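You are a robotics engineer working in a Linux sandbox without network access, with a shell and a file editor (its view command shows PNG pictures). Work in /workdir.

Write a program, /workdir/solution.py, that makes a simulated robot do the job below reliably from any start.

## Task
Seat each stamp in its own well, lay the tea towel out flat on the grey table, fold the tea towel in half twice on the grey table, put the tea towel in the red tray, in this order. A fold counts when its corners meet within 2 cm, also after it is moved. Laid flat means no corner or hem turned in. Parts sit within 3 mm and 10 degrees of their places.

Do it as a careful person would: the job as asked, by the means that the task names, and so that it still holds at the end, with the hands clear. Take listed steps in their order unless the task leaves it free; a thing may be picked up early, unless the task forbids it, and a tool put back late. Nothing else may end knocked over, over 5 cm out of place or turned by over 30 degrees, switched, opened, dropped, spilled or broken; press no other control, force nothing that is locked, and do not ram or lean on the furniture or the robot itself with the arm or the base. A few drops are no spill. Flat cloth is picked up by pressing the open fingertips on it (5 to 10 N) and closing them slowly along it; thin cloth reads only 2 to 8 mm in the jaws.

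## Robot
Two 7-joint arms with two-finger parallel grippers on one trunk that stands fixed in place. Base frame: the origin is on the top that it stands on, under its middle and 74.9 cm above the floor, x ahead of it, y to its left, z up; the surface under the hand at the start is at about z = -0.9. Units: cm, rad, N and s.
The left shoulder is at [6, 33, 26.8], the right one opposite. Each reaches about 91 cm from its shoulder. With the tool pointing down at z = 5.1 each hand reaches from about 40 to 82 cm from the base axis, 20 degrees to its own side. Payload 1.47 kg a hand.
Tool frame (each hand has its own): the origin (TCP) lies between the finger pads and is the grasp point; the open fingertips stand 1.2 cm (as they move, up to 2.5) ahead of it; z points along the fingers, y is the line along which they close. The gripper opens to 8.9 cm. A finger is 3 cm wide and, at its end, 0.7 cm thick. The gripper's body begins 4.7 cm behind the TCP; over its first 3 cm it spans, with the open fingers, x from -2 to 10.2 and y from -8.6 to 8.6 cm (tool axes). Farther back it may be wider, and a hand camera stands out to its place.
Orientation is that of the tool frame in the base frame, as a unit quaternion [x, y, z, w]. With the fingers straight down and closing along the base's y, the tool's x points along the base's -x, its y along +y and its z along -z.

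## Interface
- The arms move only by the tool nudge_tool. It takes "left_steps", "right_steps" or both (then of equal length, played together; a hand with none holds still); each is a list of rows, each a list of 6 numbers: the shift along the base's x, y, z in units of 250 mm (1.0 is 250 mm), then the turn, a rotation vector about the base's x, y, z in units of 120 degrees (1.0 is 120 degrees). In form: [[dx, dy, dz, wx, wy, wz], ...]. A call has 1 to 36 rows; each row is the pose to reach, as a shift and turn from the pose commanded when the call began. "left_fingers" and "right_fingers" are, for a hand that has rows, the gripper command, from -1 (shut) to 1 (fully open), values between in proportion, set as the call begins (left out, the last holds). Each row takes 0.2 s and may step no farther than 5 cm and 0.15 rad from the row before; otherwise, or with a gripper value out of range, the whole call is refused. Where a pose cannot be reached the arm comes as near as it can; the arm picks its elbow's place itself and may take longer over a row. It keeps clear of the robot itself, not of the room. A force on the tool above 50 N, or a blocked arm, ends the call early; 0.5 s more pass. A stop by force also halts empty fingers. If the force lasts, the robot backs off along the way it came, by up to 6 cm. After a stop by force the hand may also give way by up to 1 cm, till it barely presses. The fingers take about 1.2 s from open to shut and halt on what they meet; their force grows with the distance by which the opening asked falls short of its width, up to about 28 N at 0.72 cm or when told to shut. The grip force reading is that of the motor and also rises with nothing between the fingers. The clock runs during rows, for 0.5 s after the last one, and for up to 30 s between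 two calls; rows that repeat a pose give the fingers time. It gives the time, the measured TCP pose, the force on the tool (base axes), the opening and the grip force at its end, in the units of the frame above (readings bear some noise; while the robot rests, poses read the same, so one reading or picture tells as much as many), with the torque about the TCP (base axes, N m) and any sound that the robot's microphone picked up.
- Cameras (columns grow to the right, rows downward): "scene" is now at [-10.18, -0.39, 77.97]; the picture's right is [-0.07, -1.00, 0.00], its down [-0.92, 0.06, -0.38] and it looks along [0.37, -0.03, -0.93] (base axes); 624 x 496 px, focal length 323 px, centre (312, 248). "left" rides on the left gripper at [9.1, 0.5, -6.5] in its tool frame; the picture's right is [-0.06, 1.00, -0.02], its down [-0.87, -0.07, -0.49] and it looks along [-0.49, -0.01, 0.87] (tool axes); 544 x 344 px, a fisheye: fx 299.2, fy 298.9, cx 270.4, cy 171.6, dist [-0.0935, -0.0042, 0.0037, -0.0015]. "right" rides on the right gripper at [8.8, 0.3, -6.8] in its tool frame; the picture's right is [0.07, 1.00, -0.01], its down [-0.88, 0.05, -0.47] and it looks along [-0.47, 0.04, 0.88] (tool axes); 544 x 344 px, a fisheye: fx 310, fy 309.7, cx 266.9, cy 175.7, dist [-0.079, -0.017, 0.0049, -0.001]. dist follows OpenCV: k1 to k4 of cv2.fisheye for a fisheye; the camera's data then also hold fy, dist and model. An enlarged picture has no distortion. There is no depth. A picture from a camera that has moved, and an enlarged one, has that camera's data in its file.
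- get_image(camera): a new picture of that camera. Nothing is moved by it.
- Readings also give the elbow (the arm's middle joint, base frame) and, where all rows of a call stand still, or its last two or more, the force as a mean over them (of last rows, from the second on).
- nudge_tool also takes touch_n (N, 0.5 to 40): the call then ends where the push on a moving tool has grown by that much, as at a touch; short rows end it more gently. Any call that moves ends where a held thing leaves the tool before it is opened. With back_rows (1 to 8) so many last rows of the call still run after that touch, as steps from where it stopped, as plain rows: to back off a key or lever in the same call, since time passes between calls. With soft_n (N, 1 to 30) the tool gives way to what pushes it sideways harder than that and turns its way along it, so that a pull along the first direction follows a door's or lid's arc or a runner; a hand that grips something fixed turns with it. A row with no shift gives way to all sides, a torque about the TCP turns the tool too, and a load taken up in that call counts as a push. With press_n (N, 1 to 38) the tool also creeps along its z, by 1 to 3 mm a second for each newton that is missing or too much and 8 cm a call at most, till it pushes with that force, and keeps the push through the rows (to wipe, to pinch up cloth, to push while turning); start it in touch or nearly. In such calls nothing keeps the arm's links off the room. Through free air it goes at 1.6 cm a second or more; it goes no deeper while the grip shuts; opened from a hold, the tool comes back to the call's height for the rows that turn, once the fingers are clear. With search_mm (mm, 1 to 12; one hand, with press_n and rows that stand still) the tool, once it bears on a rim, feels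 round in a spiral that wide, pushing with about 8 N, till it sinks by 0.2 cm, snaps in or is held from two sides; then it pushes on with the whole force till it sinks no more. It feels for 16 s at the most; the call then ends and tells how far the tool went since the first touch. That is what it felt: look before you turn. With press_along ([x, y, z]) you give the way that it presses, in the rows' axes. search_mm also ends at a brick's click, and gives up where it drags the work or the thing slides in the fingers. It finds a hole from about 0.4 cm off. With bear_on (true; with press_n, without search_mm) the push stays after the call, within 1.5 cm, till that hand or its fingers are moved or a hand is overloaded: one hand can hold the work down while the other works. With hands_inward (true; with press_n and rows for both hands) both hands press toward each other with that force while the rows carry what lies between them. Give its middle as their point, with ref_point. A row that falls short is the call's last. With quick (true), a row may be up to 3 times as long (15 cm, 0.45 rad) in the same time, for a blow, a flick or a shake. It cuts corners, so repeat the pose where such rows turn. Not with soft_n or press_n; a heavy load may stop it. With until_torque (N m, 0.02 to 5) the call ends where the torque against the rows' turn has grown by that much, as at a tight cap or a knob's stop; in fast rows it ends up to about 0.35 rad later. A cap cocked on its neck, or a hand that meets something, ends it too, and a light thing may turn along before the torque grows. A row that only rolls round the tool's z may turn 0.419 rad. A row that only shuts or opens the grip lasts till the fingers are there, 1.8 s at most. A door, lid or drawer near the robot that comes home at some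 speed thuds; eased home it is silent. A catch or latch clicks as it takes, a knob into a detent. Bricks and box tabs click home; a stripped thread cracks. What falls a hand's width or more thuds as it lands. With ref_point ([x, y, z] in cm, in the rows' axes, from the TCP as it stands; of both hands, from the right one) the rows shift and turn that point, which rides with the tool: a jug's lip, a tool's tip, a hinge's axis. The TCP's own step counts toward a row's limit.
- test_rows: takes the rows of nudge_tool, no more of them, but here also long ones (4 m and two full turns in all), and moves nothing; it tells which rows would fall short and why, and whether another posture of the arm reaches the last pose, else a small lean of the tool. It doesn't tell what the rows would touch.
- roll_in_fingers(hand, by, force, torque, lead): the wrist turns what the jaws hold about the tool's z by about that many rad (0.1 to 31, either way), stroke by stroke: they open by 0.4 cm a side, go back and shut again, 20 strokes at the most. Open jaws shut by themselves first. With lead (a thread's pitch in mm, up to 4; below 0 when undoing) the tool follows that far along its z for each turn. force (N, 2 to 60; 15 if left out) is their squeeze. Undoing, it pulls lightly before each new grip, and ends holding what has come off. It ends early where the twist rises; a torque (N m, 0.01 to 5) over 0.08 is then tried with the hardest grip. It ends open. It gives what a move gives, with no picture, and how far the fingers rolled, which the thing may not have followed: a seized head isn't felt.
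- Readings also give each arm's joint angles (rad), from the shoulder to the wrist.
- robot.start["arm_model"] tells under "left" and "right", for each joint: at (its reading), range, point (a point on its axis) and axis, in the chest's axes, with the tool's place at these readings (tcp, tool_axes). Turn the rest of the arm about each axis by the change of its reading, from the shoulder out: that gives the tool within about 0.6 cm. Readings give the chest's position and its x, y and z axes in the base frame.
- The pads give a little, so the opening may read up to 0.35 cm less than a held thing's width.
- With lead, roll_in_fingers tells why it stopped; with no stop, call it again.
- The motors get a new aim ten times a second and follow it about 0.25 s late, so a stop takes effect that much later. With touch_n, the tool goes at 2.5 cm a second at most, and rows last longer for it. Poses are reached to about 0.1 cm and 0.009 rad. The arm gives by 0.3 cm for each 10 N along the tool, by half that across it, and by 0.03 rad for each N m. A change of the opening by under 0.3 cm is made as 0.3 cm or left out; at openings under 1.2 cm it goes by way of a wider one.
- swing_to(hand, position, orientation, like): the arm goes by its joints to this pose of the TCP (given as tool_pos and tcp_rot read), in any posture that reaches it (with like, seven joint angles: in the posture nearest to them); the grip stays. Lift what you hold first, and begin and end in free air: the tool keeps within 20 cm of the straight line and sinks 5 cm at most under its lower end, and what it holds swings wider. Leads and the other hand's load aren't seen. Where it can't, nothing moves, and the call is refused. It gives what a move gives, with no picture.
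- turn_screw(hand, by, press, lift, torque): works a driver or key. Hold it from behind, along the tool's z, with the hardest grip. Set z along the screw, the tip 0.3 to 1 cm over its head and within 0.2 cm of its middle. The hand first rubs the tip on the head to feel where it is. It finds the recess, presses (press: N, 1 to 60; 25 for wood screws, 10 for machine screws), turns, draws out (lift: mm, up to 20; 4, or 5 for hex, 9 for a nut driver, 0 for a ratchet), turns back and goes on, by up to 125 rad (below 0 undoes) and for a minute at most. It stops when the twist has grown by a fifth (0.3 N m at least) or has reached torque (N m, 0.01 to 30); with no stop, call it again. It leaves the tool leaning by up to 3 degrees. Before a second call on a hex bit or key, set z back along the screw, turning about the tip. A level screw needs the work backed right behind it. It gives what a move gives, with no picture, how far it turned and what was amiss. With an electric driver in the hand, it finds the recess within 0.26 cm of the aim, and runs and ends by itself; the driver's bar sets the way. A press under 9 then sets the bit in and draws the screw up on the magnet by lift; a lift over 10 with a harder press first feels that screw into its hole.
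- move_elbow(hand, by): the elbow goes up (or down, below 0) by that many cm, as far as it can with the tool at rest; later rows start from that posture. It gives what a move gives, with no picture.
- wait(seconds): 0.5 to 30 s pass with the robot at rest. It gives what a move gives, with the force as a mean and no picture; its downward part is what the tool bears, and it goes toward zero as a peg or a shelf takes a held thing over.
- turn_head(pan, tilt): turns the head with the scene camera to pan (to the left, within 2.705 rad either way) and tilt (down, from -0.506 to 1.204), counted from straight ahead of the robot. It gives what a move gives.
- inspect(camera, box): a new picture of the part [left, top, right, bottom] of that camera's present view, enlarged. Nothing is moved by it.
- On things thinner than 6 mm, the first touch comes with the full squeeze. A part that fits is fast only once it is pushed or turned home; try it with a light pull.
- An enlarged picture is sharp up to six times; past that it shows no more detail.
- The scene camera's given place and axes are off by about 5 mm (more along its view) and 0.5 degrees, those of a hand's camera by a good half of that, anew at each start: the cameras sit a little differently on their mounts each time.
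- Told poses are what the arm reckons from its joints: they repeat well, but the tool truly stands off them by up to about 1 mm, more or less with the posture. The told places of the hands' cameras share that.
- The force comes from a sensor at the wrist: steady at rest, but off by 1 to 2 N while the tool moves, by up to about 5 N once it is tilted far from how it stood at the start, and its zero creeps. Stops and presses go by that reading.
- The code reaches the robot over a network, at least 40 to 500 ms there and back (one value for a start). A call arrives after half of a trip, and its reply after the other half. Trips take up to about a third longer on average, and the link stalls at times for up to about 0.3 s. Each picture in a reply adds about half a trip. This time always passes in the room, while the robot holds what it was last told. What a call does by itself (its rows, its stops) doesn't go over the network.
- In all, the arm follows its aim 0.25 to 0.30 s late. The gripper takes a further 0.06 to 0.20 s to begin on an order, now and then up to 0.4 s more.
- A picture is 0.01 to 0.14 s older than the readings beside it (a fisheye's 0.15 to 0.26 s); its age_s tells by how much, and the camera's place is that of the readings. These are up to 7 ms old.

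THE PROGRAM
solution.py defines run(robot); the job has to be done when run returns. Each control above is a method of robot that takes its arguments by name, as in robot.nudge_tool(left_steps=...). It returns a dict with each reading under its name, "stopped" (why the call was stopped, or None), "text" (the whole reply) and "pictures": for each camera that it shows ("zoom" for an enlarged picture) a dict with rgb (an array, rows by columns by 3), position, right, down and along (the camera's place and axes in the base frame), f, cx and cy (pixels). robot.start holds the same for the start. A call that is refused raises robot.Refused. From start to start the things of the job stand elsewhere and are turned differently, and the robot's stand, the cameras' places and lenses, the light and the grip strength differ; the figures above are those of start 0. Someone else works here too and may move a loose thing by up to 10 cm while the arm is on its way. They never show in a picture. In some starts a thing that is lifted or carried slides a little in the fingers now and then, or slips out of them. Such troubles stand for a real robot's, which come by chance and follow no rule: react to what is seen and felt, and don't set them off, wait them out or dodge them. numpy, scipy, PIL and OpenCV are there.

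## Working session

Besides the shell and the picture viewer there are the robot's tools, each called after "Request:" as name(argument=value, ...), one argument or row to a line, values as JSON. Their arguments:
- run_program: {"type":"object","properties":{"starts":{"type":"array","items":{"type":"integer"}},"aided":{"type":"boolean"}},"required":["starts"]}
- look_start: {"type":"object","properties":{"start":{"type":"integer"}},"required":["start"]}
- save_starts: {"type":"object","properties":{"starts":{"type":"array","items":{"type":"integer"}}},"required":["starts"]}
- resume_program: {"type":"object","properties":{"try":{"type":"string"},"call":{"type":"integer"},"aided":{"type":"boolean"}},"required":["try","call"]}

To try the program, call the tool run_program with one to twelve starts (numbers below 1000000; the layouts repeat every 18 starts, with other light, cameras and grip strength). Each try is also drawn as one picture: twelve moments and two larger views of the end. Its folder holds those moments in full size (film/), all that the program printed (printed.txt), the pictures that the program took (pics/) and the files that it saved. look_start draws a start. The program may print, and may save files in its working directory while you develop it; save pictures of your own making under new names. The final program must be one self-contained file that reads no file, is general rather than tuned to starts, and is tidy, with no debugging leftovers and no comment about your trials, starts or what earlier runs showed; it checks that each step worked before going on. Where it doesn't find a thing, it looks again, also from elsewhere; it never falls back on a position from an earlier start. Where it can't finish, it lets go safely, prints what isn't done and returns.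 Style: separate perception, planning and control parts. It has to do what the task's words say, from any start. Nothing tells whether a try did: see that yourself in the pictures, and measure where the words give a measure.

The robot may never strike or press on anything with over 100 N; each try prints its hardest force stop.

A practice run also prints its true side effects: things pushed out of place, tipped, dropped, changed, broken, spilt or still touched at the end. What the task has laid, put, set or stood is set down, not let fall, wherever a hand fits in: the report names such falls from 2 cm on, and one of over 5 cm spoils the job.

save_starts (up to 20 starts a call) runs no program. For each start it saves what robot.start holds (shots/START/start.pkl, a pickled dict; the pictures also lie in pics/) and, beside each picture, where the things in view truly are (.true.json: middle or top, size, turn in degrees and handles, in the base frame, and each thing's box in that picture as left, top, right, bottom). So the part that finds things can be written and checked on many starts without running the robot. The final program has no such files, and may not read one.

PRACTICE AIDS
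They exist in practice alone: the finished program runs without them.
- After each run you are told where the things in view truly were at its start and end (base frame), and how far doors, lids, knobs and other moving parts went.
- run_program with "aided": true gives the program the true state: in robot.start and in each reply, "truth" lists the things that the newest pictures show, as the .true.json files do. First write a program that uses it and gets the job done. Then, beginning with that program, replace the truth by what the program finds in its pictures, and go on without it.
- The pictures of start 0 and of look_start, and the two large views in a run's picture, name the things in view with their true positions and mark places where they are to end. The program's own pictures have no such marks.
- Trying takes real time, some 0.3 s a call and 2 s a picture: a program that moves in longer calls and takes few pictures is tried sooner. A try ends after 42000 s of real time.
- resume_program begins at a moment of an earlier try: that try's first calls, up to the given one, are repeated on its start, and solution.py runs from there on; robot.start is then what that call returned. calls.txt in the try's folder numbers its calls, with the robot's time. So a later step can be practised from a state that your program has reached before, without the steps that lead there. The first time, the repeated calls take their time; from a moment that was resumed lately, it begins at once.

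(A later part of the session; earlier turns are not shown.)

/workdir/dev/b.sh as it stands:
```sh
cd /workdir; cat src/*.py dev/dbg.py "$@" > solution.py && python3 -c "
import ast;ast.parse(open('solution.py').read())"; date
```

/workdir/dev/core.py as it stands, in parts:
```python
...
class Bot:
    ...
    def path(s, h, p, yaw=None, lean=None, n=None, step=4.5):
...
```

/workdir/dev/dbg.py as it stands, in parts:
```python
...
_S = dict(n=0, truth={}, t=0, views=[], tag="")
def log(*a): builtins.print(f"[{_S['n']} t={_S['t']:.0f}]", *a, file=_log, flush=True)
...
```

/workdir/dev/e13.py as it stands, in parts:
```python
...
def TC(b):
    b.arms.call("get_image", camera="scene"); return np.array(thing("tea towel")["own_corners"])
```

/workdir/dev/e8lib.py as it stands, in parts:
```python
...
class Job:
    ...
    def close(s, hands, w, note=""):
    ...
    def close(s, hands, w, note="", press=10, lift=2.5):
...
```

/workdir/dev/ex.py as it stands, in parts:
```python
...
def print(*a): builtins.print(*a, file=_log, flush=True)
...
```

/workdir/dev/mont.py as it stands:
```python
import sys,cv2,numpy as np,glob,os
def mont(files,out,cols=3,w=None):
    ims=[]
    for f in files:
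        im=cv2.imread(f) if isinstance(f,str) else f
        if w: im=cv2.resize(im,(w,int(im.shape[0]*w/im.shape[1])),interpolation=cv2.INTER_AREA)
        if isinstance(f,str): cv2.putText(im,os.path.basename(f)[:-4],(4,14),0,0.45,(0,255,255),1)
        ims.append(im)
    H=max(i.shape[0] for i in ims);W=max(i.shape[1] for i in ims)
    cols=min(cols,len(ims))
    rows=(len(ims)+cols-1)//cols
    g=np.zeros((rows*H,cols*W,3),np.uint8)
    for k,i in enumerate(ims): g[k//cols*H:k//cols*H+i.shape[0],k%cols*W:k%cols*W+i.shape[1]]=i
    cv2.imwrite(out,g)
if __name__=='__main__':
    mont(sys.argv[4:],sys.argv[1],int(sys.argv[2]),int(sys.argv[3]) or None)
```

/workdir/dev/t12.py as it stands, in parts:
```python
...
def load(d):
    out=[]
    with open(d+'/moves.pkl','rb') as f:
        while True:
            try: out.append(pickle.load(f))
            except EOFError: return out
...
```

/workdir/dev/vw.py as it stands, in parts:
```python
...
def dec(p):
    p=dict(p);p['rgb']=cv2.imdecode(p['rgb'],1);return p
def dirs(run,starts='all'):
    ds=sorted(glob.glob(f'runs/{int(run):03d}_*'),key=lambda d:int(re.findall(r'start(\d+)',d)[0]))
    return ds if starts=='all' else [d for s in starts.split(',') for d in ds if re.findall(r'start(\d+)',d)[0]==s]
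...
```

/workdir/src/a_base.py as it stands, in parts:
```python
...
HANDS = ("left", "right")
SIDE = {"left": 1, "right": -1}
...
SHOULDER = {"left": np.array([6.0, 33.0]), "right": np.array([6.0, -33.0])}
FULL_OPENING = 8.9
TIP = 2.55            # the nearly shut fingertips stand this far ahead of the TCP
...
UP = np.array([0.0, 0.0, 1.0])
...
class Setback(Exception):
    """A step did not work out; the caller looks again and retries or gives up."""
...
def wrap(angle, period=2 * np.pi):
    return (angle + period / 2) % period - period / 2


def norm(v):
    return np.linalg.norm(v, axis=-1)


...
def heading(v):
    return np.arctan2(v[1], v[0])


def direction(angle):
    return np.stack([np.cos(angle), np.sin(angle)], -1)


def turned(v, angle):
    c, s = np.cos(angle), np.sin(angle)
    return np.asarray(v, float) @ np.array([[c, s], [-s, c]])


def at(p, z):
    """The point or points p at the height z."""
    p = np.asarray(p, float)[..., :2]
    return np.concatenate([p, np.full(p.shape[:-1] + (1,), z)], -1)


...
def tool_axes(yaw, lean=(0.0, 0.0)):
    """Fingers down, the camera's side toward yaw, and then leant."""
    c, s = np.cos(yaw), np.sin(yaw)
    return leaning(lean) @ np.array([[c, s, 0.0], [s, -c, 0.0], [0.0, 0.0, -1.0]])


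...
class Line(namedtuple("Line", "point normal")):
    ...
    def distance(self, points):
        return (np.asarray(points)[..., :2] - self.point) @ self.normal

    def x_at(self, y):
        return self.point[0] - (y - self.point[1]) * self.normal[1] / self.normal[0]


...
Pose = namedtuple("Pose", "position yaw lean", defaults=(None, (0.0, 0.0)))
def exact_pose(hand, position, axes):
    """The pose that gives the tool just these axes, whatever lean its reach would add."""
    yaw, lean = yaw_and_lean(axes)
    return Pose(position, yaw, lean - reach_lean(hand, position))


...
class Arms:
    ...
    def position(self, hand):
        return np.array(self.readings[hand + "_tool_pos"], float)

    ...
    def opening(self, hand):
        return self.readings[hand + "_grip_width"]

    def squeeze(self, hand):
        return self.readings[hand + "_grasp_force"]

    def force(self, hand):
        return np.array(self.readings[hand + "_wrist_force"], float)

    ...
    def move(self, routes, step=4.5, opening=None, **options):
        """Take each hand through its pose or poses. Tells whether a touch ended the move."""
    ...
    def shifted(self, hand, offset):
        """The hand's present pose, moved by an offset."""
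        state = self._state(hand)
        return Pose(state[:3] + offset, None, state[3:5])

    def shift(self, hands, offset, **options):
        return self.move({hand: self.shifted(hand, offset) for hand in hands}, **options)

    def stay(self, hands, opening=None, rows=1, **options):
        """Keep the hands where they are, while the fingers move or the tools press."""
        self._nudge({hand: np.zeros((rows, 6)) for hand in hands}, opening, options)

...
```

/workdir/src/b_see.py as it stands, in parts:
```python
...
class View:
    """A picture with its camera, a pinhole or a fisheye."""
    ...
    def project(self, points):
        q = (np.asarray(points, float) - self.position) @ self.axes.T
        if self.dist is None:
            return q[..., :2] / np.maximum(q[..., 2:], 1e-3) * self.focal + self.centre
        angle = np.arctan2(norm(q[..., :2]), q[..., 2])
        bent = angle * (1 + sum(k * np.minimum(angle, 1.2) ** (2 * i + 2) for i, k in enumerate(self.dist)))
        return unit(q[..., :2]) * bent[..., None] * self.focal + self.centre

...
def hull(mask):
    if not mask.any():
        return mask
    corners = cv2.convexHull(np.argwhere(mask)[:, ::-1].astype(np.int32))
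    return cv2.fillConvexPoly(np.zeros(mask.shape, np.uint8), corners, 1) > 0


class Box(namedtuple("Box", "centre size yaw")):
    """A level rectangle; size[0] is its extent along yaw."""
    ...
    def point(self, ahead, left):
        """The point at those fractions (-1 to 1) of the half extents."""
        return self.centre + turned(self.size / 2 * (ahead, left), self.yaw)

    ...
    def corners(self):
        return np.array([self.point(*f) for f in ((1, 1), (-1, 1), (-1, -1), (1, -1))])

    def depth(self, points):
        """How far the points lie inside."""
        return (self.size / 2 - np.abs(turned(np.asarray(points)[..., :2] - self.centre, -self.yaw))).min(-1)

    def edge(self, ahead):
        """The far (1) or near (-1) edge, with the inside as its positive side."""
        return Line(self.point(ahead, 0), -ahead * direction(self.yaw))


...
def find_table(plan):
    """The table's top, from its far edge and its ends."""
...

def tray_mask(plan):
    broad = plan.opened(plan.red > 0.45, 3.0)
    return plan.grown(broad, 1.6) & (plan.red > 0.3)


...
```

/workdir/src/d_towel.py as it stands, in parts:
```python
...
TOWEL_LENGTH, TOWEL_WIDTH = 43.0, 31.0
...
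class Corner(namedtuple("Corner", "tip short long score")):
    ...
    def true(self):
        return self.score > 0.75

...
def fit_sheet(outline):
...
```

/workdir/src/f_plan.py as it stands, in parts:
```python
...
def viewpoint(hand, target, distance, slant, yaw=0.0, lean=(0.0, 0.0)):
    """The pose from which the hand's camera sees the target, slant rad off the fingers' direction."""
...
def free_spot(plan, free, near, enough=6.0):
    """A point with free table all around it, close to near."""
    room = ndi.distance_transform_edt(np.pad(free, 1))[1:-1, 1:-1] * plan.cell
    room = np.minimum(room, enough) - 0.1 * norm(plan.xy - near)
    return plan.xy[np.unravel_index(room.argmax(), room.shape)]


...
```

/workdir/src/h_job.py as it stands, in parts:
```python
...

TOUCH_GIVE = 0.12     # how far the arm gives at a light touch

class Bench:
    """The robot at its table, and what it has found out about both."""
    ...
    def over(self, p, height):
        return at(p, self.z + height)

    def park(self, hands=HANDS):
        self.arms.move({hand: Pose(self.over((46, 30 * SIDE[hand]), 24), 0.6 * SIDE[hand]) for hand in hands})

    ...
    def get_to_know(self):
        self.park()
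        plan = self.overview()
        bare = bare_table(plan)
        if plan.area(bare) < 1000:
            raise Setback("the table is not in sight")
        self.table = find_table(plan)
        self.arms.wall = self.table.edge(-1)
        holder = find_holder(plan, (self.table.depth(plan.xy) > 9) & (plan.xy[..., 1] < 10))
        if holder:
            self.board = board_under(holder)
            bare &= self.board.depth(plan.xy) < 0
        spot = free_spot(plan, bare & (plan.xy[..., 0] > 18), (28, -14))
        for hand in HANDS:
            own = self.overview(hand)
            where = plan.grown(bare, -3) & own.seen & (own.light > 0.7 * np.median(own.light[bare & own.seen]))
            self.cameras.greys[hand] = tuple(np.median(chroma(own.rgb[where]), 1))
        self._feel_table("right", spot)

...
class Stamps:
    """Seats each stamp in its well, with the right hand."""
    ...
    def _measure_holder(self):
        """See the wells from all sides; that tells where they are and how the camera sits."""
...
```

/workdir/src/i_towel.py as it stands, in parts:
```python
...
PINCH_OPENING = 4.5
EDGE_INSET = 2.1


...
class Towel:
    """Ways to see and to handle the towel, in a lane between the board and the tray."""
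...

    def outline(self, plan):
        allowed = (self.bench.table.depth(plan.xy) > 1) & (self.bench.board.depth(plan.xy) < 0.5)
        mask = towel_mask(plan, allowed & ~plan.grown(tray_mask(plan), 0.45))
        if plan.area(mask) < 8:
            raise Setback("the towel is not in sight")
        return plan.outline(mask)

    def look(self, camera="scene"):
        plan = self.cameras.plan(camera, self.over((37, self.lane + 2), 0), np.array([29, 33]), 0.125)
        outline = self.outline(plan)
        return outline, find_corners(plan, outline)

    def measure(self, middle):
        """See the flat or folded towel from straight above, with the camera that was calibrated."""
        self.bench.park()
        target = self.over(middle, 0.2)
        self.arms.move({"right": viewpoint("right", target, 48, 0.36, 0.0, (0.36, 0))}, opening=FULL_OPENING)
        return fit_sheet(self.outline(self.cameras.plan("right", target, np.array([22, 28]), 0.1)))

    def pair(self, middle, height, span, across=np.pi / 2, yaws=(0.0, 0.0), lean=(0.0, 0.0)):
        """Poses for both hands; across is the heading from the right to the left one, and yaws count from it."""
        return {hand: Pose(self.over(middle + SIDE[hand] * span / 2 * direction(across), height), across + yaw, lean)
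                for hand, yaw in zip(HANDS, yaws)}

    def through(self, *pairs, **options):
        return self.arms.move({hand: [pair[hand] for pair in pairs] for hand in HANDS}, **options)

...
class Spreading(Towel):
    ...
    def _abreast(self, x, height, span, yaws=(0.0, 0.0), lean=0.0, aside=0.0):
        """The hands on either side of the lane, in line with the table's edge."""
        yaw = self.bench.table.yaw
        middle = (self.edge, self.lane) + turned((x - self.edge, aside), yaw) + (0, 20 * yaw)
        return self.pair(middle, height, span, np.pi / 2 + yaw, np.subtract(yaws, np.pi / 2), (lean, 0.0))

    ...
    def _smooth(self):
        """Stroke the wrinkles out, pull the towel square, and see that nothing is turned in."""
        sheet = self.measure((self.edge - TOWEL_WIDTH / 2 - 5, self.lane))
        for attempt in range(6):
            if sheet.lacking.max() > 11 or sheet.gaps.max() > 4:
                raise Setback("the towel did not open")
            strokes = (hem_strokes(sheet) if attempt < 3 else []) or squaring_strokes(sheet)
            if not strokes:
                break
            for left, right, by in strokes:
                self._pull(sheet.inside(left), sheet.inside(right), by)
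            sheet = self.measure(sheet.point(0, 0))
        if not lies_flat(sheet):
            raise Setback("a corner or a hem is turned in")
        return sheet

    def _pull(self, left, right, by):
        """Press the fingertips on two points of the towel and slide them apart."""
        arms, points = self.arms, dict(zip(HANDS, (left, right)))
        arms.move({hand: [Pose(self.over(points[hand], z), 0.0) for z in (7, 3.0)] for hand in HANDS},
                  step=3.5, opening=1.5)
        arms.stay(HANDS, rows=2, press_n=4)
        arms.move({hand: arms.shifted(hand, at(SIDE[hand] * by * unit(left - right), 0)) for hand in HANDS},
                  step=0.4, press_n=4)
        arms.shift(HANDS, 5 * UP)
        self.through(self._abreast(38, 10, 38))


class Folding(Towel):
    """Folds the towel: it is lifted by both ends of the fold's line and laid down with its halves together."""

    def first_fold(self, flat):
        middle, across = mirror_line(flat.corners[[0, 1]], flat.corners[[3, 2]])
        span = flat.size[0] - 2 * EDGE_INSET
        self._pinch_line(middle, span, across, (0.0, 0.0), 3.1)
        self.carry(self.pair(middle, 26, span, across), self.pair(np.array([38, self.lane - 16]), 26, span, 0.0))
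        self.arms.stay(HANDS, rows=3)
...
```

```bash
cd /workdir
python3 - <<'E'
import json,glob
f=glob.glob('shots/10/pics/*scene*.true.json')[0]
for t in json.load(open(f)):
    if t['name'] in('grey table','tea towel','red tray'): print(t)
E
grep -n "FLAT\|start" runs/025_start{5,6,10,13}/log.txt | cut -c1-150; grep -B2 FLAT runs/025_start10/log.txt | cut -c1-260; cat dev/lib.py
```

```text
runs/025_start5/log.txt:1:[14 t=19] start 5 lane 0.6896351956438984 57.61970612337094 0.012000000000000288
runs/025_start5/log.txt:23:[123 t=200] FLAT 0
runs/025_start6/log.txt:1:[14 t=23] start 6 lane 1.019591542047742 60.81057841784913 -0.04399999999999976
runs/025_start6/log.txt:23:[124 t=231] FLAT 0
runs/025_start10/log.txt:1:[15 t=28] start 10 lane 1.143180742876087 62.321964280806256 0.06600000000000034
runs/025_start10/log.txt:23:[131 t=268] FLAT 0
runs/025_start13/log.txt:1:[14 t=22] start 13 lane 0.0 61.76338885286869 -0.07799999999999979
runs/025_start13/log.txt:28:[141 t=257] FLAT 0
[131 t=268] SHEET [[56.5, 22.5], [25.3, 21.0], [28.0, -22.2], [59.3, -20.4]] sides [31.24 43.3  31.35 42.98] skew -0.52 gaps [0.23 0.22 0.23 0.62] dent 0.24
[131 t=268]   TRUE  [[25.4, 21.0, -0.7], [27.9, -22.0, -0.7], [59.0, -20.0, -0.6], [56.9, 22.5, -0.7]] 0.99 0.2 d01 d32 d03 d12 d02 d13 [43.1, 42.6, 31.5, 31.2, 53.0, 53.1]
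[131 t=268] FLAT 0
import sys,glob,pickle,re
sys.path.insert(0,'/workdir/dev')
from mont import mont
for _f in sorted(glob.glob('/workdir/src/*.py')): exec(compile(open(_f).read(),_f,'exec'))
np.set_printoptions(precision=2,suppress=True,linewidth=200)
S7=[0,1,2,3,4,6,7,9,11,13,14,15]
def d7(s):
    D=pickle.load(open(f'/workdir/runs/007_start{s}/data.pkl','rb')); T={}
    for t in D['truth']: T.setdefault(t['name'],t)
    return D['views'],T
NAMES=dict(star='yellow star stamp',triangle='green triangle stamp',round='red round stamp',square='blue square stamp',hexagon='teal hexagon stamp',heart='pink heart stamp')Traceback (most recent call last):
  File "<stdin>", line 4, in <module>
TypeError: string indices must be integers, not 'str'
```

```bash
cd /workdir && python3 - <<'E'
import sys; sys.path.insert(0,'dev')
from lib import *
import vw
for s in (5,6,10,13):
    V=vw.load(f'runs/025_start{s}')
    T=V[-1]['truth']; print(s,T['grey table'])
print(T['tea towel'])
E
```

```text
5 {'name': 'grey table', 'top': [18.4, -6.3, -0.9], 'size': [128.0, 78.0], 'yaw': -90.0}
6 {'name': 'grey table', 'top': [21.7, -0.2, -0.6], 'size': [128.0, 78.0], 'yaw': -93.0}
10 {'name': 'grey table', 'top': [23.0, -2.7, -0.8], 'size': [128.0, 78.0], 'yaw': -86.0}
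13 {'name': 'grey table', 'top': [21.9, -3.3, -0.7], 'size': [128.0, 78.0], 'yaw': -95.0}
{'name': 'tea towel', 'centre': [41.1, 25.3, 1.0], 'corners': [[46.8, 11.5, -0.2], [48.9, 31.7, 0.7], [33.6, 33.0, 1.1], [31.3, 12.0, -0.2]], 'top_z': 4.7, 'own_corners': [[37.6, 20.7, -0.2], [44.4, 12.6, -0.2], [46.8, 11.5, -0.2], [40.8, 22.1, -0.2]], 'lies_open': 0.27}
```

```bash
cd /workdir && cp src/i_towel.py dev/i_towel_025.py.bak && python3 - <<'E'
import re
s=open('src/i_towel.py').read()
s=s[:s.index('class Folding(Towel):')]
s=s.replace('''    def outline(self, plan):
        allowed = (self.bench.table.depth(plan.xy) > 1) &''','''    def spot(self, back, left=0.0):
        """The point so far back from the table's far edge, and to the left of the lane's middle."""
        table = self.bench.table
        return (table.edge(1).x_at(self.lane), self.lane) + turned((-back, left + 20 * table.yaw), table.yaw)

    def outline(self, plan, margin=1.0):
        allowed = (self.bench.table.depth(plan.xy) > margin) &''')
a=s.index('    def measure(self, middle):'); b=s.index('    def pair(')
s=s[:a]+'''    def measure(self):
        """See the flat or folded towel and the table's edge from above, with the camera that was calibrated."""
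        self.bench.park()
        above = viewpoint("right", self.over(self.spot(19), 0), 48, 0.36, 0.0, (0.36, 0))
        self.arms.move({"right": above}, opening=FULL_OPENING)
        plan = self.cameras.plan("right", self.over(self.spot(21), 0.15), np.array([27, 28]), 0.1)
        self.bench.table = with_edge_of(self.bench.table, find_table(plan))
        return fit_sheet(self.outline(plan, 0.2))

'''+s[b:]
s=s.replace('''        yaw = self.bench.table.yaw
        middle = (self.edge, self.lane) + turned((x - self.edge, aside), yaw) + (0, 20 * yaw)
        return self.pair(middle, height, span, np.pi / 2 + yaw, np.subtract(yaws, np.pi / 2), (lean, 0.0))''','''        return self.pair(self.spot(self.edge - x, aside), height, span, np.pi / 2 + self.bench.table.yaw,
                         np.subtract(yaws, np.pi / 2), (lean, 0.0))''')
s=s.replace("self.measure((self.edge - TOWEL_WIDTH / 2 - 5, self.lane))","self.measure()").replace("self.measure(sheet.point(0, 0))","self.measure()")
s=s.replace('''        arms, points = self.arms, dict(zip(HANDS, (left, right)))
''','''        arms, points = self.arms, dict(zip(HANDS, (left, right)))
        self.through(self._abreast(38, 14, 44))
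''').replace('''        arms.shift(HANDS, 5 * UP)
        self.through(self._abreast(38, 10, 38))
''','''        arms.shift(HANDS, 5 * UP)
        self.through(self._abreast(38, 14, 44))
''').replace("EDGE_INSET = 2.1\n","")
open('src/i_towel.py','w').write(s)
s=open('src/b_see.py').read()
s=s.replace('''def tray_mask(plan):''','''def with_edge_of(table, seen):
    """The table, moved so that its far edge lies where a closer picture shows it."""
    if np.abs(table.edge(1).distance(seen.corners()[[0, 3]])).max() > 3:
        return table
    aside = direction(seen.yaw + np.pi / 2)
    return Box(seen.centre + (table.centre - seen.centre) @ aside * aside, table.size, seen.yaw)


def tray_mask(plan):''')
open('src/b_see.py','w').write(s)
E
cat > dev/e16.py <<'E'
SCOOP_LEAN, LIP = 0.35, 2.2
def tip_ahead(opening): return np.interp(opening, (3, 4, 6, 8.9), (TIP, 2.48, 2.15, 1.29))
def scoop_pose(hand, tips, yaw, opening, lean=SCOOP_LEAN):
    axes = tool_axes(yaw - SIDE[hand] * np.pi / 2, -lean * direction(yaw))
    return exact_pose(hand, tips - tip_ahead(opening) * axes[:, 2], axes)
def jaws(b, hands, tag, reach=5):
    _S["tag"] = tag
    for h in hands: b.cameras.look(h, b.arms.position(h) + 2.0 * b.arms.axes(h)[:, 2], reach)
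def tr(b, tag, hands=HANDS):
    a = b.arms; C = TC(b); E = b.table.edge(1)
    log("  TR", tag, [(h[0], round(float(E.distance(a.position(h) + TIP * a.axes(h)[:, 2])), 2), round(float((a.position(h) + TIP * a.axes(h)[:, 2])[2] - b.z), 2), a.opening(h), a.squeeze(h), a.force(h).round(0).tolist()) for h in hands], C.tolist())
def slide(t, holds, about, turn, shift, press=4, opening=7.0, step=1.5):
    a = t.arms
    def poses(share, z): return {h: Pose(t.over(about + share * shift + turned(p - about, share * turn), z), y + share * turn) for h, (p, y) in holds.items()}
    def go(ps, **k): a.move({h: [p[h] for p in ps] for h in holds}, **k)
    z = tip_ahead(opening) + 0.7
    go([poses(0, 12)], opening=opening); go([poses(0, z)], step=3)
    a.stay(list(holds), rows=3, press_n=press)
    zs = {h: a.position(h)[2] - t.bench.z for h in holds}
    a.move({h: [poses(s, zs[h])[h] for s in np.linspace(0, 1, 2 + int(abs(turn) / 0.13))[1:]] for h in holds}, step=step, press_n=press)
    a.shift(list(holds), 5 * UP)
def scoop(t, points, layers, w=5.0, pics=True):
    a, b = t.arms, t.bench; E = b.table.edge(1); yaw = b.table.yaw; n = direction(yaw); hands = list(points)
    mid = {h: p + w / 2 * np.cos(SCOOP_LEAN) * n for h, p in points.items()}
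    rise = w / 2 * np.sin(SCOOP_LEAN)
    a.move({h: scoop_pose(h, t.over(mid[h], rise + 5), yaw, w) for h in hands}, opening=w)
    a.move({h: scoop_pose(h, t.over(mid[h], rise + 0.2 + 0.15 * layers), yaw, w) for h in hands}, step=2)
    a.stay(hands, rows=3, press_n=5); tr(b, "pin", hands)
    if pics: jaws(b, hands, "pin")
    a.move({h: a.shifted(h, at((E.distance(mid[h]) - 0.0) * n, 0)) for h in hands}, step=0.5, press_n=5); tr(b, "slid", hands)
    for o in (3.5, 2.2, 1.25):
        a.stay(hands, o, rows=2, press_n=5); tr(b, f"w{o}", hands)
        if pics and o < 3: jaws(b, hands, f"w{o}")
    a.stay(hands, 0); tr(b, "shut", hands)
    a.shift(hands, 1.5 * UP, step=1); tr(b, "up", hands)
    if pics: jaws(b, hands, "up")
def setup(robot, cal=True):
    b = Bench(robot); b.get_to_know()
    Stamps(b)._measure_holder(); t = Towel(b); log("table", b.table); sheet = t.measure(); log("STATE", repr((b.table, b.board, b.z, b.cameras.errors["right"].round(5).tolist(), b.cameras.greys, b.table.centre.round(3).tolist())))
    return b, t, sheet
def run(robot):
    try: run2(robot)
    except Exception as e: log("END", repr(e), traceback.format_exc()[-600:] if not isinstance(e, Setback) else "")
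E
cat > dev/e17.py <<'E'
def run2(robot):
    b, t, sheet = setup(robot); a = b.arms; E = b.table.edge(1); yaw = b.table.yaw; n = direction(yaw)
    b.park()
    pts = {h: t.spot(-2.5, 19 * SIDE[h]) for h in HANDS}
    a.move({h: [Pose(t.over(pts[h], z), yaw) for z in (8, 1.8)] for h in HANDS}, opening=0)
    for h in HANDS:
        a.shift([h], at(-2 * n, 0), step=0.1, touch_n=2); log("EDGE touch", h, E.distance(a.position(h)), a.force(h)); a.shift([h], at(0.6 * n, 0)); a.shift([h], 8 * UP)
    turn = wrap(yaw + np.pi / 2 - heading(sheet.corners[0] - sheet.corners[3])); about = sheet.point(1, 0)
    holds = {h: (sheet.point(0.85, 0.76 * SIDE[h]), yaw) for h in HANDS}
    slide(t, holds, about, turn, (E.distance(about) - 1.3) * n)
    sheet = t.measure(); E = b.table.edge(1); log("edge dist", E.distance(sheet.corners), b.table); b.park(); log("READY")
    scoop(t, {h: sheet.point(1 - 2 * LIP / 31, 0.9 * SIDE[h]) for h in HANDS}, 1)
E
sh dev/b.sh dev/e13.py dev/e16.py dev/e17.py
```

```text
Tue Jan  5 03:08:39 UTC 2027
```

Request:
resume_program(
  try="025_start10",
  call=131,
  aided=true,
)

```text
start 10: the program ran to its end; ended at 422 s after 87 calls; force stops 0; side effects: gift tray was pushed out of place; picture: runs/026_start10/film.png
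truly, at the start (base frame, cm): yellow star stamp middle [60.6, -44.5, 1.6], turned 72.0 degrees; green triangle stamp middle [60.0, -30.2, 1.6], turned -23.0 degrees; red round stamp middle [51.4, -46.2, 1.6], turned -124.0 degrees; blue square stamp middle [57.8, -39.1, 1.6], turned -34.0 degrees; teal hexagon stamp middle [52.4, -29.2, 1.6], turned -177.0 degrees; pink heart stamp middle [49.3, -36.0, 1.6], turned 121.0 degrees; tea towel middle [38.3, -5.8, 1.1], its own corners [[25.5, -11.7, -0.7], [41.1, -10.2, -0.7], [46.4, 2.0, -0.7], [30.9, -7.3, 2.4]], 23% lying open; grey table top [23.0, -2.7, -0.8], turned -86.0 degrees; red tray top [43.1, 31.4, -0.4], turned -85.0 degrees; wooden stamp holder middle [38.4, -35.7, 0.4], turned 86.0 degrees; grey project board middle [45.7, -36.2, -0.3], turned 86.0 degrees
truly, at the end (base frame, cm): yellow star stamp middle [60.6, -44.5, 1.6], turned 72.0 degrees; green triangle stamp middle [60.0, -30.2, 1.6], turned -23.0 degrees; red round stamp middle [51.4, -46.2, 1.6], turned -124.0 degrees; blue square stamp middle [57.8, -39.1, 1.6], turned -34.0 degrees; teal hexagon stamp middle [52.4, -29.2, 1.6], turned -177.0 degrees; pink heart stamp middle [49.3, -36.0, 1.6], turned 121.0 degrees; tea towel middle [42.6, 0.3, -0.6], its own corners [[25.5, 21.0, -0.7], [27.9, -22.0, -0.7], [59.0, -20.0, -0.6], [57.0, 22.5, -0.7]], 99% lying open; grey table top [23.0, -2.7, -0.8], turned -86.0 degrees; red tray top [43.1, 40.2, -0.4], turned -86.0 degrees; grey project board middle [45.7, -36.2, -0.3], turned 86.0 degrees; red tray middle [43.1, 40.2, 0.8], turned 94.0 degrees; wooden stamp holder middle [38.4, -35.7, 0.4], turned 86.0 degrees
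```

```bash
cd /workdir && cut -c1-420 runs/026_start10/log.txt; python3 dev/vw.py 26 all "measure|pin|w[12]|up" 4 380 -10:
```

```text
[35 t=329] table Box(centre=array([22.8 ,  0.02]), size=array([ 79.  , 130.45]), yaw=np.float64(0.06600000000000034))
[40 t=340] SHEET [[57.0, 22.9], [25.6, 21.3], [28.3, -22.0], [59.7, -20.3]] sides [31.41 43.44 31.48 43.25] skew -0.51 gaps [0.21 0.2  0.26 0.63] dent 0.25
[40 t=340]   TRUE  [[25.4, 21.0, -0.7], [27.9, -22.0, -0.7], [59.0, -20.0, -0.6], [56.9, 22.5, -0.7]] 0.99 0.2 d01 d32 d03 d12 d02 d13 [43.1, 42.6, 31.5, 31.2, 53.0, 53.1]
[40 t=340] STATE (Box(centre=array([22.88,  0.03]), size=array([ 79.  , 130.45]), yaw=np.float64(0.07400000000000034)), Box(centre=array([ 46.06, -36.43]), size=array([33. , 21.4]), yaw=np.float64(-0.07130733660936214)), np.float64(-0.5102744448008051), [0.01879, -0.14471, -0.44796, -0.00373, 0.00512, 0.00055], {'scene': (np.float32(-0.027658463), np.float32(-0.058017254)), 'left': (np.float32(0.039991856), np.float3
[44 t=352] EDGE touch left -1.9471994485661026 [ 1.  -0.5  0.2]
[47 t=357] EDGE touch right -1.8573530406710161 [ 1.  -0.3  0.1]
[58 t=378] SHEET [[57.2, 22.8], [25.6, 21.4], [28.3, -22.1], [59.7, -20.3]] sides [31.58 43.54 31.44 43.18] skew -0.4 gaps [0.21 0.18 0.22 0.59] dent 0.22
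[58 t=378]   TRUE  [[25.5, 21.0, -0.7], [27.9, -22.0, -0.7], [59.0, -20.0, -0.6], [57.0, 22.5, -0.7]] 0.99 0.2 d01 d32 d03 d12 d02 d13 [43.1, 42.5, 31.5, 31.2, 52.9, 53.2]
[58 t=378] edge dist [ 3.67 35.24 35.74  4.3 ] Box(centre=array([22.9 ,  0.03]), size=array([ 79.  , 130.45]), yaw=np.float64(0.07200000000000034))
[59 t=382] READY
[64 t=393]   TR pin [('l', 3.84, 0.44, 4.96, 0.0, [1.0, -1.0, 2.0]), ('r', 4.33, 0.53, 5.0, 0.0, [1.0, -0.0, 3.0])] [[25.5, 21.0, -0.7], [27.9, -22.0, -0.7], [59.0, -20.0, -0.6], [57.0, 22.5, -0.7]]
[70 t=401]   TR slid [('l', 0.74, -0.81, 4.96, 0.1, [1.0, -1.0, -1.0]), ('r', 0.71, -0.72, 5.0, 0.1, [1.0, 0.0, 0.0])] [[25.5, 21.0, -0.7], [27.9, -22.0, -0.7], [59.0, -20.0, -0.6], [57.0, 22.5, -0.7]]
[72 t=403]   TR w3.5 [('l', 0.87, -1.08, 3.44, 0.0, [2.0, -1.0, 2.0]), ('r', 0.81, -1.0, 3.48, 0.1, [2.0, -1.0, 2.0])] [[25.5, 21.0, -0.7], [27.9, -22.0, -0.7], [59.0, -20.0, -0.6], [57.0, 22.5, -0.7]]
[74 t=406]   TR w2.2 [('l', 1.04, -0.98, 2.88, 20.9, [-4.0, 0.0, 7.0]), ('r', 1.06, -0.88, 2.88, 21.1, [-3.0, -2.0, 7.0])] [[25.5, 21.0, -0.7], [27.9, -22.0, -0.7], [59.0, -20.0, -0.6], [57.0, 22.5, -0.7]]
[80 t=413]   TR w1.25 [('l', 1.03, -0.98, 2.88, 27.1, [-3.0, 0.0, 6.0]), ('r', 1.03, -0.88, 2.8, 26.3, [-1.0, -2.0, 5.0])] [[25.5, 21.0, -0.7], [27.9, -22.0, -0.7], [59.0, -20.0, -0.6], [57.0, 22.5, -0.7]]
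[86 t=420]   TR shut [('l', 1.03, -0.98, 2.88, 27.4, [-3.0, 0.0, 7.0]), ('r', 1.03, -0.88, 2.8, 26.5, [-1.0, -2.0, 5.0])] [[25.5, 21.0, -0.7], [27.9, -22.0, -0.7], [59.0, -20.0, -0.6], [57.0, 22.5, -0.7]]
[87 t=422]   STOP stopped in row 2 (left hand): the held thing left the tool; the commanded pose is now the measured one
[87 t=422] SETBACK stopped in row 2 (left hand): the held thing left the tool; the commanded pose is now the measured one ['shift', '_move', 'move']
[87 t=422] END Setback('stopped in row 2 (left hand): the held thing left the tool; the commanded pose is now the measured one') 
10
```

View /workdir/out/m.png

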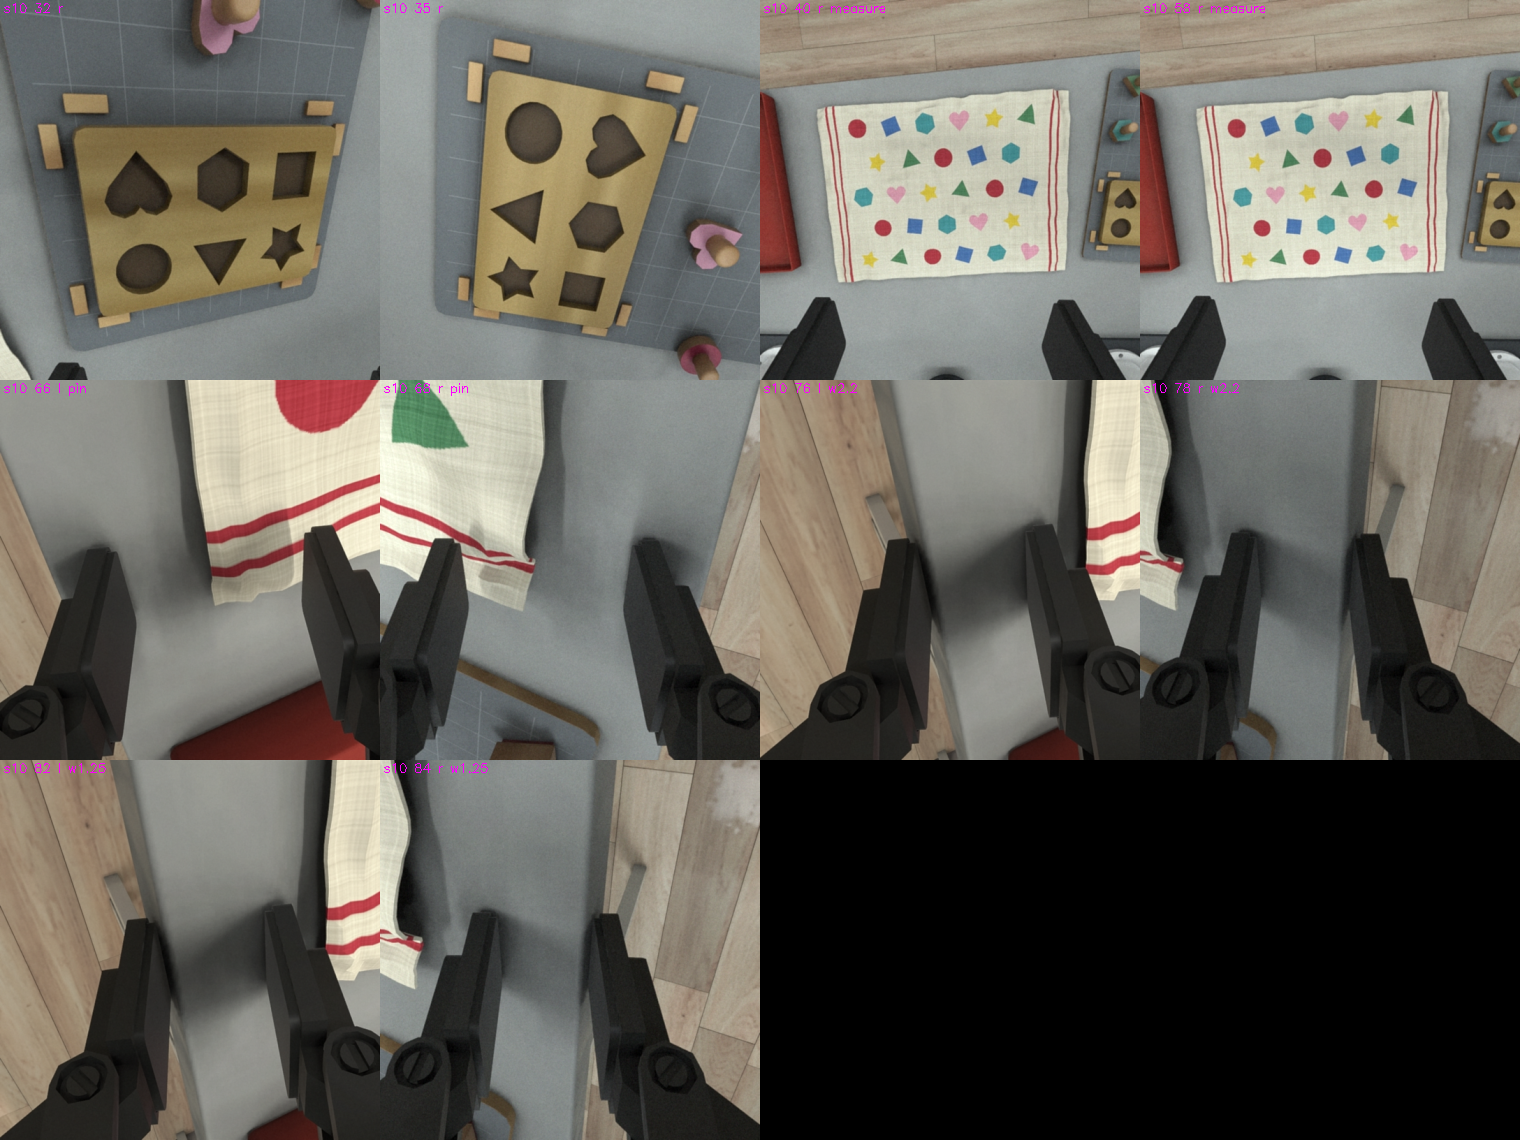

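```bash
cd /workdir && cat dev/dm.py; cat > dev/mv.py <<'E'
"""mv.py RUNDIR from to : readings after each move"""
import sys,pickle,numpy as np
f=open('runs/'+sys.argv[1]+'/moves.pkl','rb')
while True:
    try: m=pickle.load(f)
    except EOFError: break
    if int(sys.argv[2])<=m['n']<=int(sys.argv[3]):
        a=m['after'];k=m['args'];hs=[h for h in('left','right') if h+'_steps' in k]
        print(m['n'],m['name'],round(a['t'],1),{x:(len(v) if 'steps' in x else round(v,2) if isinstance(v,float) else v) for x,v in k.items()},[(a[h+'_tool_pos'],a[h+'_wrist_force'],a[h+'_grip_width']) for h in hs],a['stopped'] or '')
E
python3 dev/mv.py 026_start10 11 15 | cut -c1-250;  python3 dev/mv.py 026_start10 49 55 | cut -c1-300; tail -3 runs/026_start10/calls.txt | cut -c1-150
```

```text
import sys,pickle,cv2
sys.path.insert(0,'dev')
from mont import mont
ims=[]
for s in sys.argv[3].split(','):
    D=pickle.load(open(f'runs/007_start{s}/data.pkl','rb'))['views']
    for k in sys.argv[4].split(','): ims.append(D[k]['rgb'][...,::-1].copy())
mont(ims,'out/m.png',int(sys.argv[1]),int(sys.argv[2]) or None)
11 nudge_tool 284.3 {'right_steps': 12, 'right_fingers': -1.0} [([23.93, -25.03, 4.07], [-0.4, -0.1, 0.1], 0.0)] 
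12 nudge_tool 287.9 {'right_steps': 20, 'touch_n': 3} [([24.05, -25.0, 1.88], [0.5, -0.3, 0.6], 0.0)] stopped in row 13 (right hand): the force on the tool changed by as much as was asked; the commanded pose now lies on the row's line, as far along a
13 nudge_tool 289.5 {'right_steps': 3, 'right_fingers': 1.0} [([23.95, -25.07, 13.48], [0.2, -0.4, 0.0], 6.92)] 
14 nudge_tool 293.2 {'right_steps': 9, 'right_fingers': 1.0} [([53.81, -35.79, 28.44], [0.1, -0.3, 0.0], 8.88)] 
15 wait 294.7 {'seconds': 0.5} [] 
49 nudge_tool 360.9 {'right_steps': 2} [([66.22, -16.8, 9.32], [0.5, -0.4, 0.0], 0.0)] 
50 nudge_tool 363.4 {'left_steps': 3, 'right_steps': 3, 'left_fingers': 0.57, 'right_fingers': 0.57} [([55.02, 17.57, 11.48], [0.4, -0.5, 0.2], 6.96), ([56.99, -15.32, 11.42], [0.4, -0.3, 0.2], 7.0)] 
51 nudge_tool 366.1 {'left_steps': 4, 'right_steps': 4} [([54.99, 17.61, 2.09], [0.4, -0.4, 0.0], 6.96), ([57.07, -15.18, 2.12], [0.5, -0.4, 0.2], 7.0)] 
52 nudge_tool 367.8 {'left_steps': 3, 'right_steps': 3, 'press_n': 4} [([54.92, 17.61, 1.56], [0.6, -0.3, 0.2], 6.96), ([57.06, -15.2, 1.67], [0.5, -0.3, 0.2], 7.0)] 
53 nudge_tool 369.2 {'left_steps': 2, 'right_steps': 2, 'press_n': 4} [([57.59, 17.67, 1.22], [0.1, -0.2, 0.0], 6.96), ([59.91, -15.11, 1.34], [0.5, -0.1, 0.4], 7.0)] 
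54 nudge_tool 370.9 {'left_steps': 2, 'right_steps': 2} [([57.53, 17.71, 6.28], [0.5, -0.2, 0.2], 6.96), ([59.94, -15.08, 6.31], [0.4, -0.1, 0.2], 7.0)] 
55 nudge_tool 373.1 {'left_steps': 6, 'right_steps': 6} [([45.98, 29.96, 23.39], [0.5, -0.4, 0.2], 6.96), ([45.94, -29.98, 23.48], [0.4, 0.1, 0.4], 7.0)] 
216 419.8 s nudge_tool
217 420.3 s get_image
218 422.1 s nudge_tool
```

```bash
cd /workdir && grep -h "table z" runs/0{19,20}_*/log.txt; python3 - <<'E'
import sys,pickle; sys.path.insert(0,'dev')
import vw
for d in vw.dirs(25):
    f=open(d+'/moves.pkl','rb')
    T=vw.load(d)[0]['truth']['grey table']['top'][2]
    out=[]
    while True:
        try: m=pickle.load(f)
        except EOFError: break
        if m['args'].get('touch_n')==3 and not out: out.append((round(m['after']['right_tool_pos'][2]-T,2),m['after']['right_wrist_force'][2]))
        if m['args'].get('press_n')==4 and len(out)<6 and m['after']['right_grip_width']<2: out.append((round(m['after']['right_tool_pos'][2]-T,2),m['after']['right_wrist_force'][2]))
    print(d,T,out)
E
```

```text
[11 t=18] table z err -0.13997961068400167 {'scene': (np.float32(-0.021443844), np.float32(0.049252987)), 'left': (np.float32(-0.035945892), np.float32(0.031285763)), 'right': (np.float32(-0.0003733635), np.float32(0.069788456))}
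[11 t=17] table z err -0.06705154544308822 {'scene': (np.float32(0.09304905), np.float32(0.0110526085)), 'left': (np.float32(0.13338089), np.float32(0.043817043)), 'right': (np.float32(0.12787724), np.float32(0.044853687))}
[11 t=17] table z err -0.1699897958264926 {'scene': (np.float32(-0.0030536652), np.float32(0.027668476)), 'left': (np.float32(0.02892971), np.float32(0.03704071)), 'right': (np.float32(-0.002863884), np.float32(0.022717953))}
[11 t=16] table z err -0.14997958957027036 {'scene': (np.float32(0.041499615), np.float32(-0.015041828)), 'left': (np.float32(0.031832933), np.float32(-0.01662612)), 'right': (np.float32(0.026056528), np.float32(-0.027797222))}
[11 t=18] table z -0.8599796218657384 -0.9
[11 t=17] table z -0.43681018738585464 -0.5
[11 t=19] table z -0.028397810120388667 -0.1
[11 t=16] table z -0.9299795895702704 -0.9
[11 t=18] table z -0.7499897995511796 -0.8
[11 t=20] table z -0.35997961940232914 -0.4
runs/025_start1 -0.6 [(2.45, 1.0), (2.73, 0.5), (2.7, 4.4)]
runs/025_start5 -0.9 [(2.39, 0.8), (2.69, 1.0), (2.69, 4.8), (2.69, 0.3), (2.65, 3.1), (2.72, 0.3)]
runs/025_start6 -0.6 [(2.49, 1.1), (2.84, 0.0), (2.74, 4.7), (2.77, 1.7), (2.75, 4.0), (2.8, 0.3)]
runs/025_start7 -0.8 [(2.47, 0.1), (2.78, 0.3), (2.71, 4.8), (2.74, 0.8), (2.72, 4.8), (2.79, 0.0)]
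runs/025_start8 -0.2 [(2.68, 0.8), (3.04, 0.4), (2.7, 4.9), (3.03, 0.2), (2.66, 4.4)]
runs/025_start10 -0.8 [(2.43, 0.7), (2.78, 0.7), (2.69, 3.8), (2.72, 1.3), (2.72, 4.1), (2.76, 0.9)]
runs/025_start11 -0.9 [(2.45, 0.4), (2.75, 0.1), (2.66, 4.5), (2.73, 0.1), (2.68, 3.8), (2.7, 0.9)]
runs/025_start12 -0.5 [(2.46, 0.5), (2.74, 0.3), (2.72, 5.9), (2.77, 0.2), (2.72, 4.4), (2.75, 0.8)]
runs/025_start13 -0.7 [(2.45, 0.8), (2.71, 0.1), (2.68, 4.6), (2.73, 0.2), (2.66, 4.8), (2.77, -0.1)]
runs/025_start14 -0.5 [(2.49, 0.4), (2.78, -0.2), (2.66, 4.5), (2.73, 0.1), (2.66, 2.7)]
```

```bash
cd /workdir && python3 dev/mv.py 025_start8 11 13 | cut -c1-150; python3 dev/mv.py 025_start10 11 14 | cut -c1-150; python3 - <<'E'
import sys; sys.path.insert(0,'dev')
from lib import *
import vw
ims=[]
for d in ('runs/025_start8','runs/026_start10'):
    f=open(d+'/moves.pkl','rb')
    while True:
        m=pickle.load(f)
        if m['args'].get('touch_n')==3: break
    p=np.array(m['after']['right_tool_pos'])-2.5*UP
    v=View(vw.dec(vw.load(d)[0])); im=v.rgb[...,::-1].copy(); cv2.circle(im,tuple(int(a) for a in v.project(p)),4,(255,0,255),1); ims.append(im)
mont(ims,'out/m.png',2)
E
```

```text
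12 nudge_tool 15.4 {'right_steps': 12, 'right_fingers': -1.0} [([23.95, -25.22, 4.0], [0.2, -0.3, -0.1], 0.0)] 
13 nudge_tool 18.1 {'right_steps': 20, 'touch_n': 3} [([24.05, -25.24, 2.48], [-0.3, -0.6, 0.8], 0.0)] stopped in row 10 (right hand): the force on th
12 swing_to 18.8 {'hand': 'right', 'position': [46.0, -29.99, 24.01], 'orientation': [0.956, -0.295, 0.0, 0.0], 'like': [0.074442633434139, -0.2351500
13 nudge_tool 22.5 {'right_steps': 13, 'right_fingers': -1.0} [([25.73, -18.48, 3.99], [0.0, -0.4, 0.1], 0.0)] 
14 nudge_tool 26.3 {'right_steps': 20, 'touch_n': 3} [([25.79, -18.47, 1.63], [-0.4, -0.2, 0.7], 0.0)] stopped in row 14 (right hand): the force on th
```

View /workdir/out/m.png

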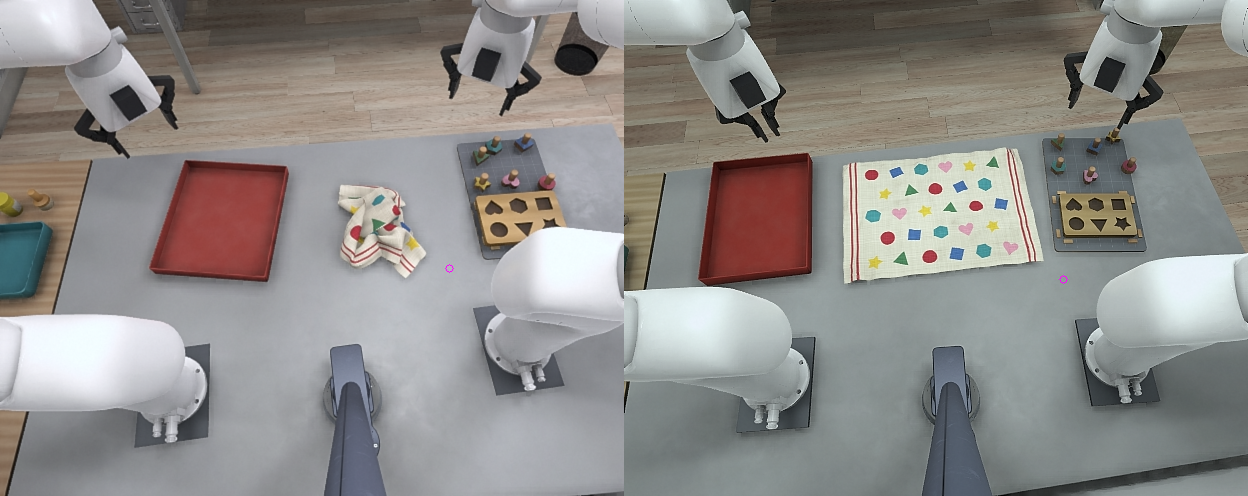

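```bash
cd /workdir && grep STATE runs/026_start10/log.txt | cut -c330-; python3 - <<'E'
s=open('src/h_job.py').read()
s=s.replace('''free_spot(plan, bare & (plan.xy[..., 0] > 18), (28, -14))''','''free_spot(plan, bare & (plan.xy[..., 0] > 18) & (norm(plan.xy - SHOULDER["right"]) > 22), (28, -14))''')
s=s.replace("TOUCH_GIVE = 0.12 ","TOUCH_GIVE = 0.1  ")
open('src/h_job.py','w').write(s)
s=open('dev/e16.py').read()
s=s.replace('''    a.stay(list(holds), rows=3, press_n=press)''','''    press_on(a, list(holds), press)''').replace("z = tip_ahead(opening) + 0.7","z = tip_ahead(opening) + 0.6").replace('''a.stay(hands, rows=3, press_n=5); tr''','''press_on(a, hands, 5); tr''')
s=s.replace('''def slide(''','''def press_on(a, hands, force):
    for _ in range(6):
        a.stay(hands, rows=4, press_n=force)
        if all(a.force(h)[2] > 0.4 * force for h in hands): return
    raise Setback("no touch")
def cached(robot, k):
    b = Bench(robot); b.table, b.board, b.z, e, b.cameras.greys = STATE[k]; b.cameras.errors["right"] = np.array(e); b.arms.wall = b.table.edge(-1)
    return b, Towel(b)
def slide(''',1)
import re
l=[x for x in open('runs/026_start10/log.txt') if 'STATE' in x][0].split('STATE ')[1].strip().replace('array','np.array').replace('-0.5102744448008051','-0.8')
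s+="STATE = {10: "+l+"[:5]}\n"
open('dev/e16.py','w').write(s)
E
cat > dev/e17.py <<'E'
def run2(robot):
    b, t = cached(robot, 10); sheet = t.measure(); a = b.arms; E = b.table.edge(1); yaw = b.table.yaw; n = direction(yaw)
    b.park()
    turn = wrap(yaw + np.pi / 2 - heading(sheet.corners[0] - sheet.corners[3])); about = sheet.point(1, 0)
    holds = {h: (sheet.point(0.85, 0.76 * SIDE[h]), yaw) for h in HANDS}
    slide(t, holds, about, turn, (E.distance(about) - 1.0) * n)
    sheet = t.measure(); E = b.table.edge(1); log("edge dist", E.distance(sheet.corners), b.table); b.park(); log("READY")
    scoop(t, {h: sheet.point(1 - 2 * LIP / 31, 0.9 * SIDE[h]) for h in HANDS}, 1)
E
sh dev/b.sh dev/e13.py dev/e16.py dev/e17.py
```

```text
oat32(-0.027658463), np.float32(-0.058017254)), 'left': (np.float32(0.039991856), np.float32(-0.007149458)), 'right': (np.float32(-0.009080887), np.float32(-0.039562702))}, [22.877, 0.028])
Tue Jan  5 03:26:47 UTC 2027
```

Request:
resume_program(
  try="025_start10",
  call=131,
  aided=true,
)

```text
start 10: the program ran to its end; ended at 353 s after 53 calls; force stops 0; side effects: gift tray was pushed out of place; tea towel is still touched; picture: runs/027_start10/film.png
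truly, at the start (base frame, cm): yellow star stamp middle [60.6, -44.5, 1.6], turned 72.0 degrees; green triangle stamp middle [60.0, -30.2, 1.6], turned -23.0 degrees; red round stamp middle [51.4, -46.2, 1.6], turned -124.0 degrees; blue square stamp middle [57.8, -39.1, 1.6], turned -34.0 degrees; teal hexagon stamp middle [52.4, -29.2, 1.6], turned -177.0 degrees; pink heart stamp middle [49.3, -36.0, 1.6], turned 121.0 degrees; tea towel middle [38.3, -5.8, 1.1], its own corners [[25.5, -11.7, -0.7], [41.1, -10.2, -0.7], [46.4, 2.0, -0.7], [30.9, -7.3, 2.4]], 23% lying open; grey table top [23.0, -2.7, -0.8], turned -86.0 degrees; red tray top [43.1, 31.4, -0.4], turned -85.0 degrees; wooden stamp holder middle [38.4, -35.7, 0.4], turned 86.0 degrees; grey project board middle [45.7, -36.2, -0.3], turned 86.0 degrees
truly, at the end (base frame, cm): yellow star stamp middle [60.6, -44.5, 1.6], turned 72.0 degrees; green triangle stamp middle [60.0, -30.2, 1.6], turned -23.0 degrees; red round stamp middle [51.4, -46.2, 1.6], turned -124.0 degrees; blue square stamp middle [57.8, -39.1, 1.6], turned -34.0 degrees; teal hexagon stamp middle [52.4, -29.2, 1.6], turned -177.0 degrees; pink heart stamp middle [49.3, -36.0, 1.6], turned 121.0 degrees; tea towel middle [49.0, 0.9, -0.5], its own corners [[32.2, 21.6, -0.7], [34.6, -21.4, -0.7], [64.0, -19.7, 1.5], [61.0, 22.9, 2.2]], 93% lying open; grey table top [23.0, -2.7, -0.8], turned -86.0 degrees; red tray top [43.1, 40.2, -0.4], turned -86.0 degrees; grey project board middle [45.7, -36.2, -0.3], turned 86.0 degrees; red tray middle [43.1, 40.2, 0.8], turned 94.0 degrees; wooden stamp holder middle [38.4, -35.7, 0.4], turned 86.0 degrees
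```

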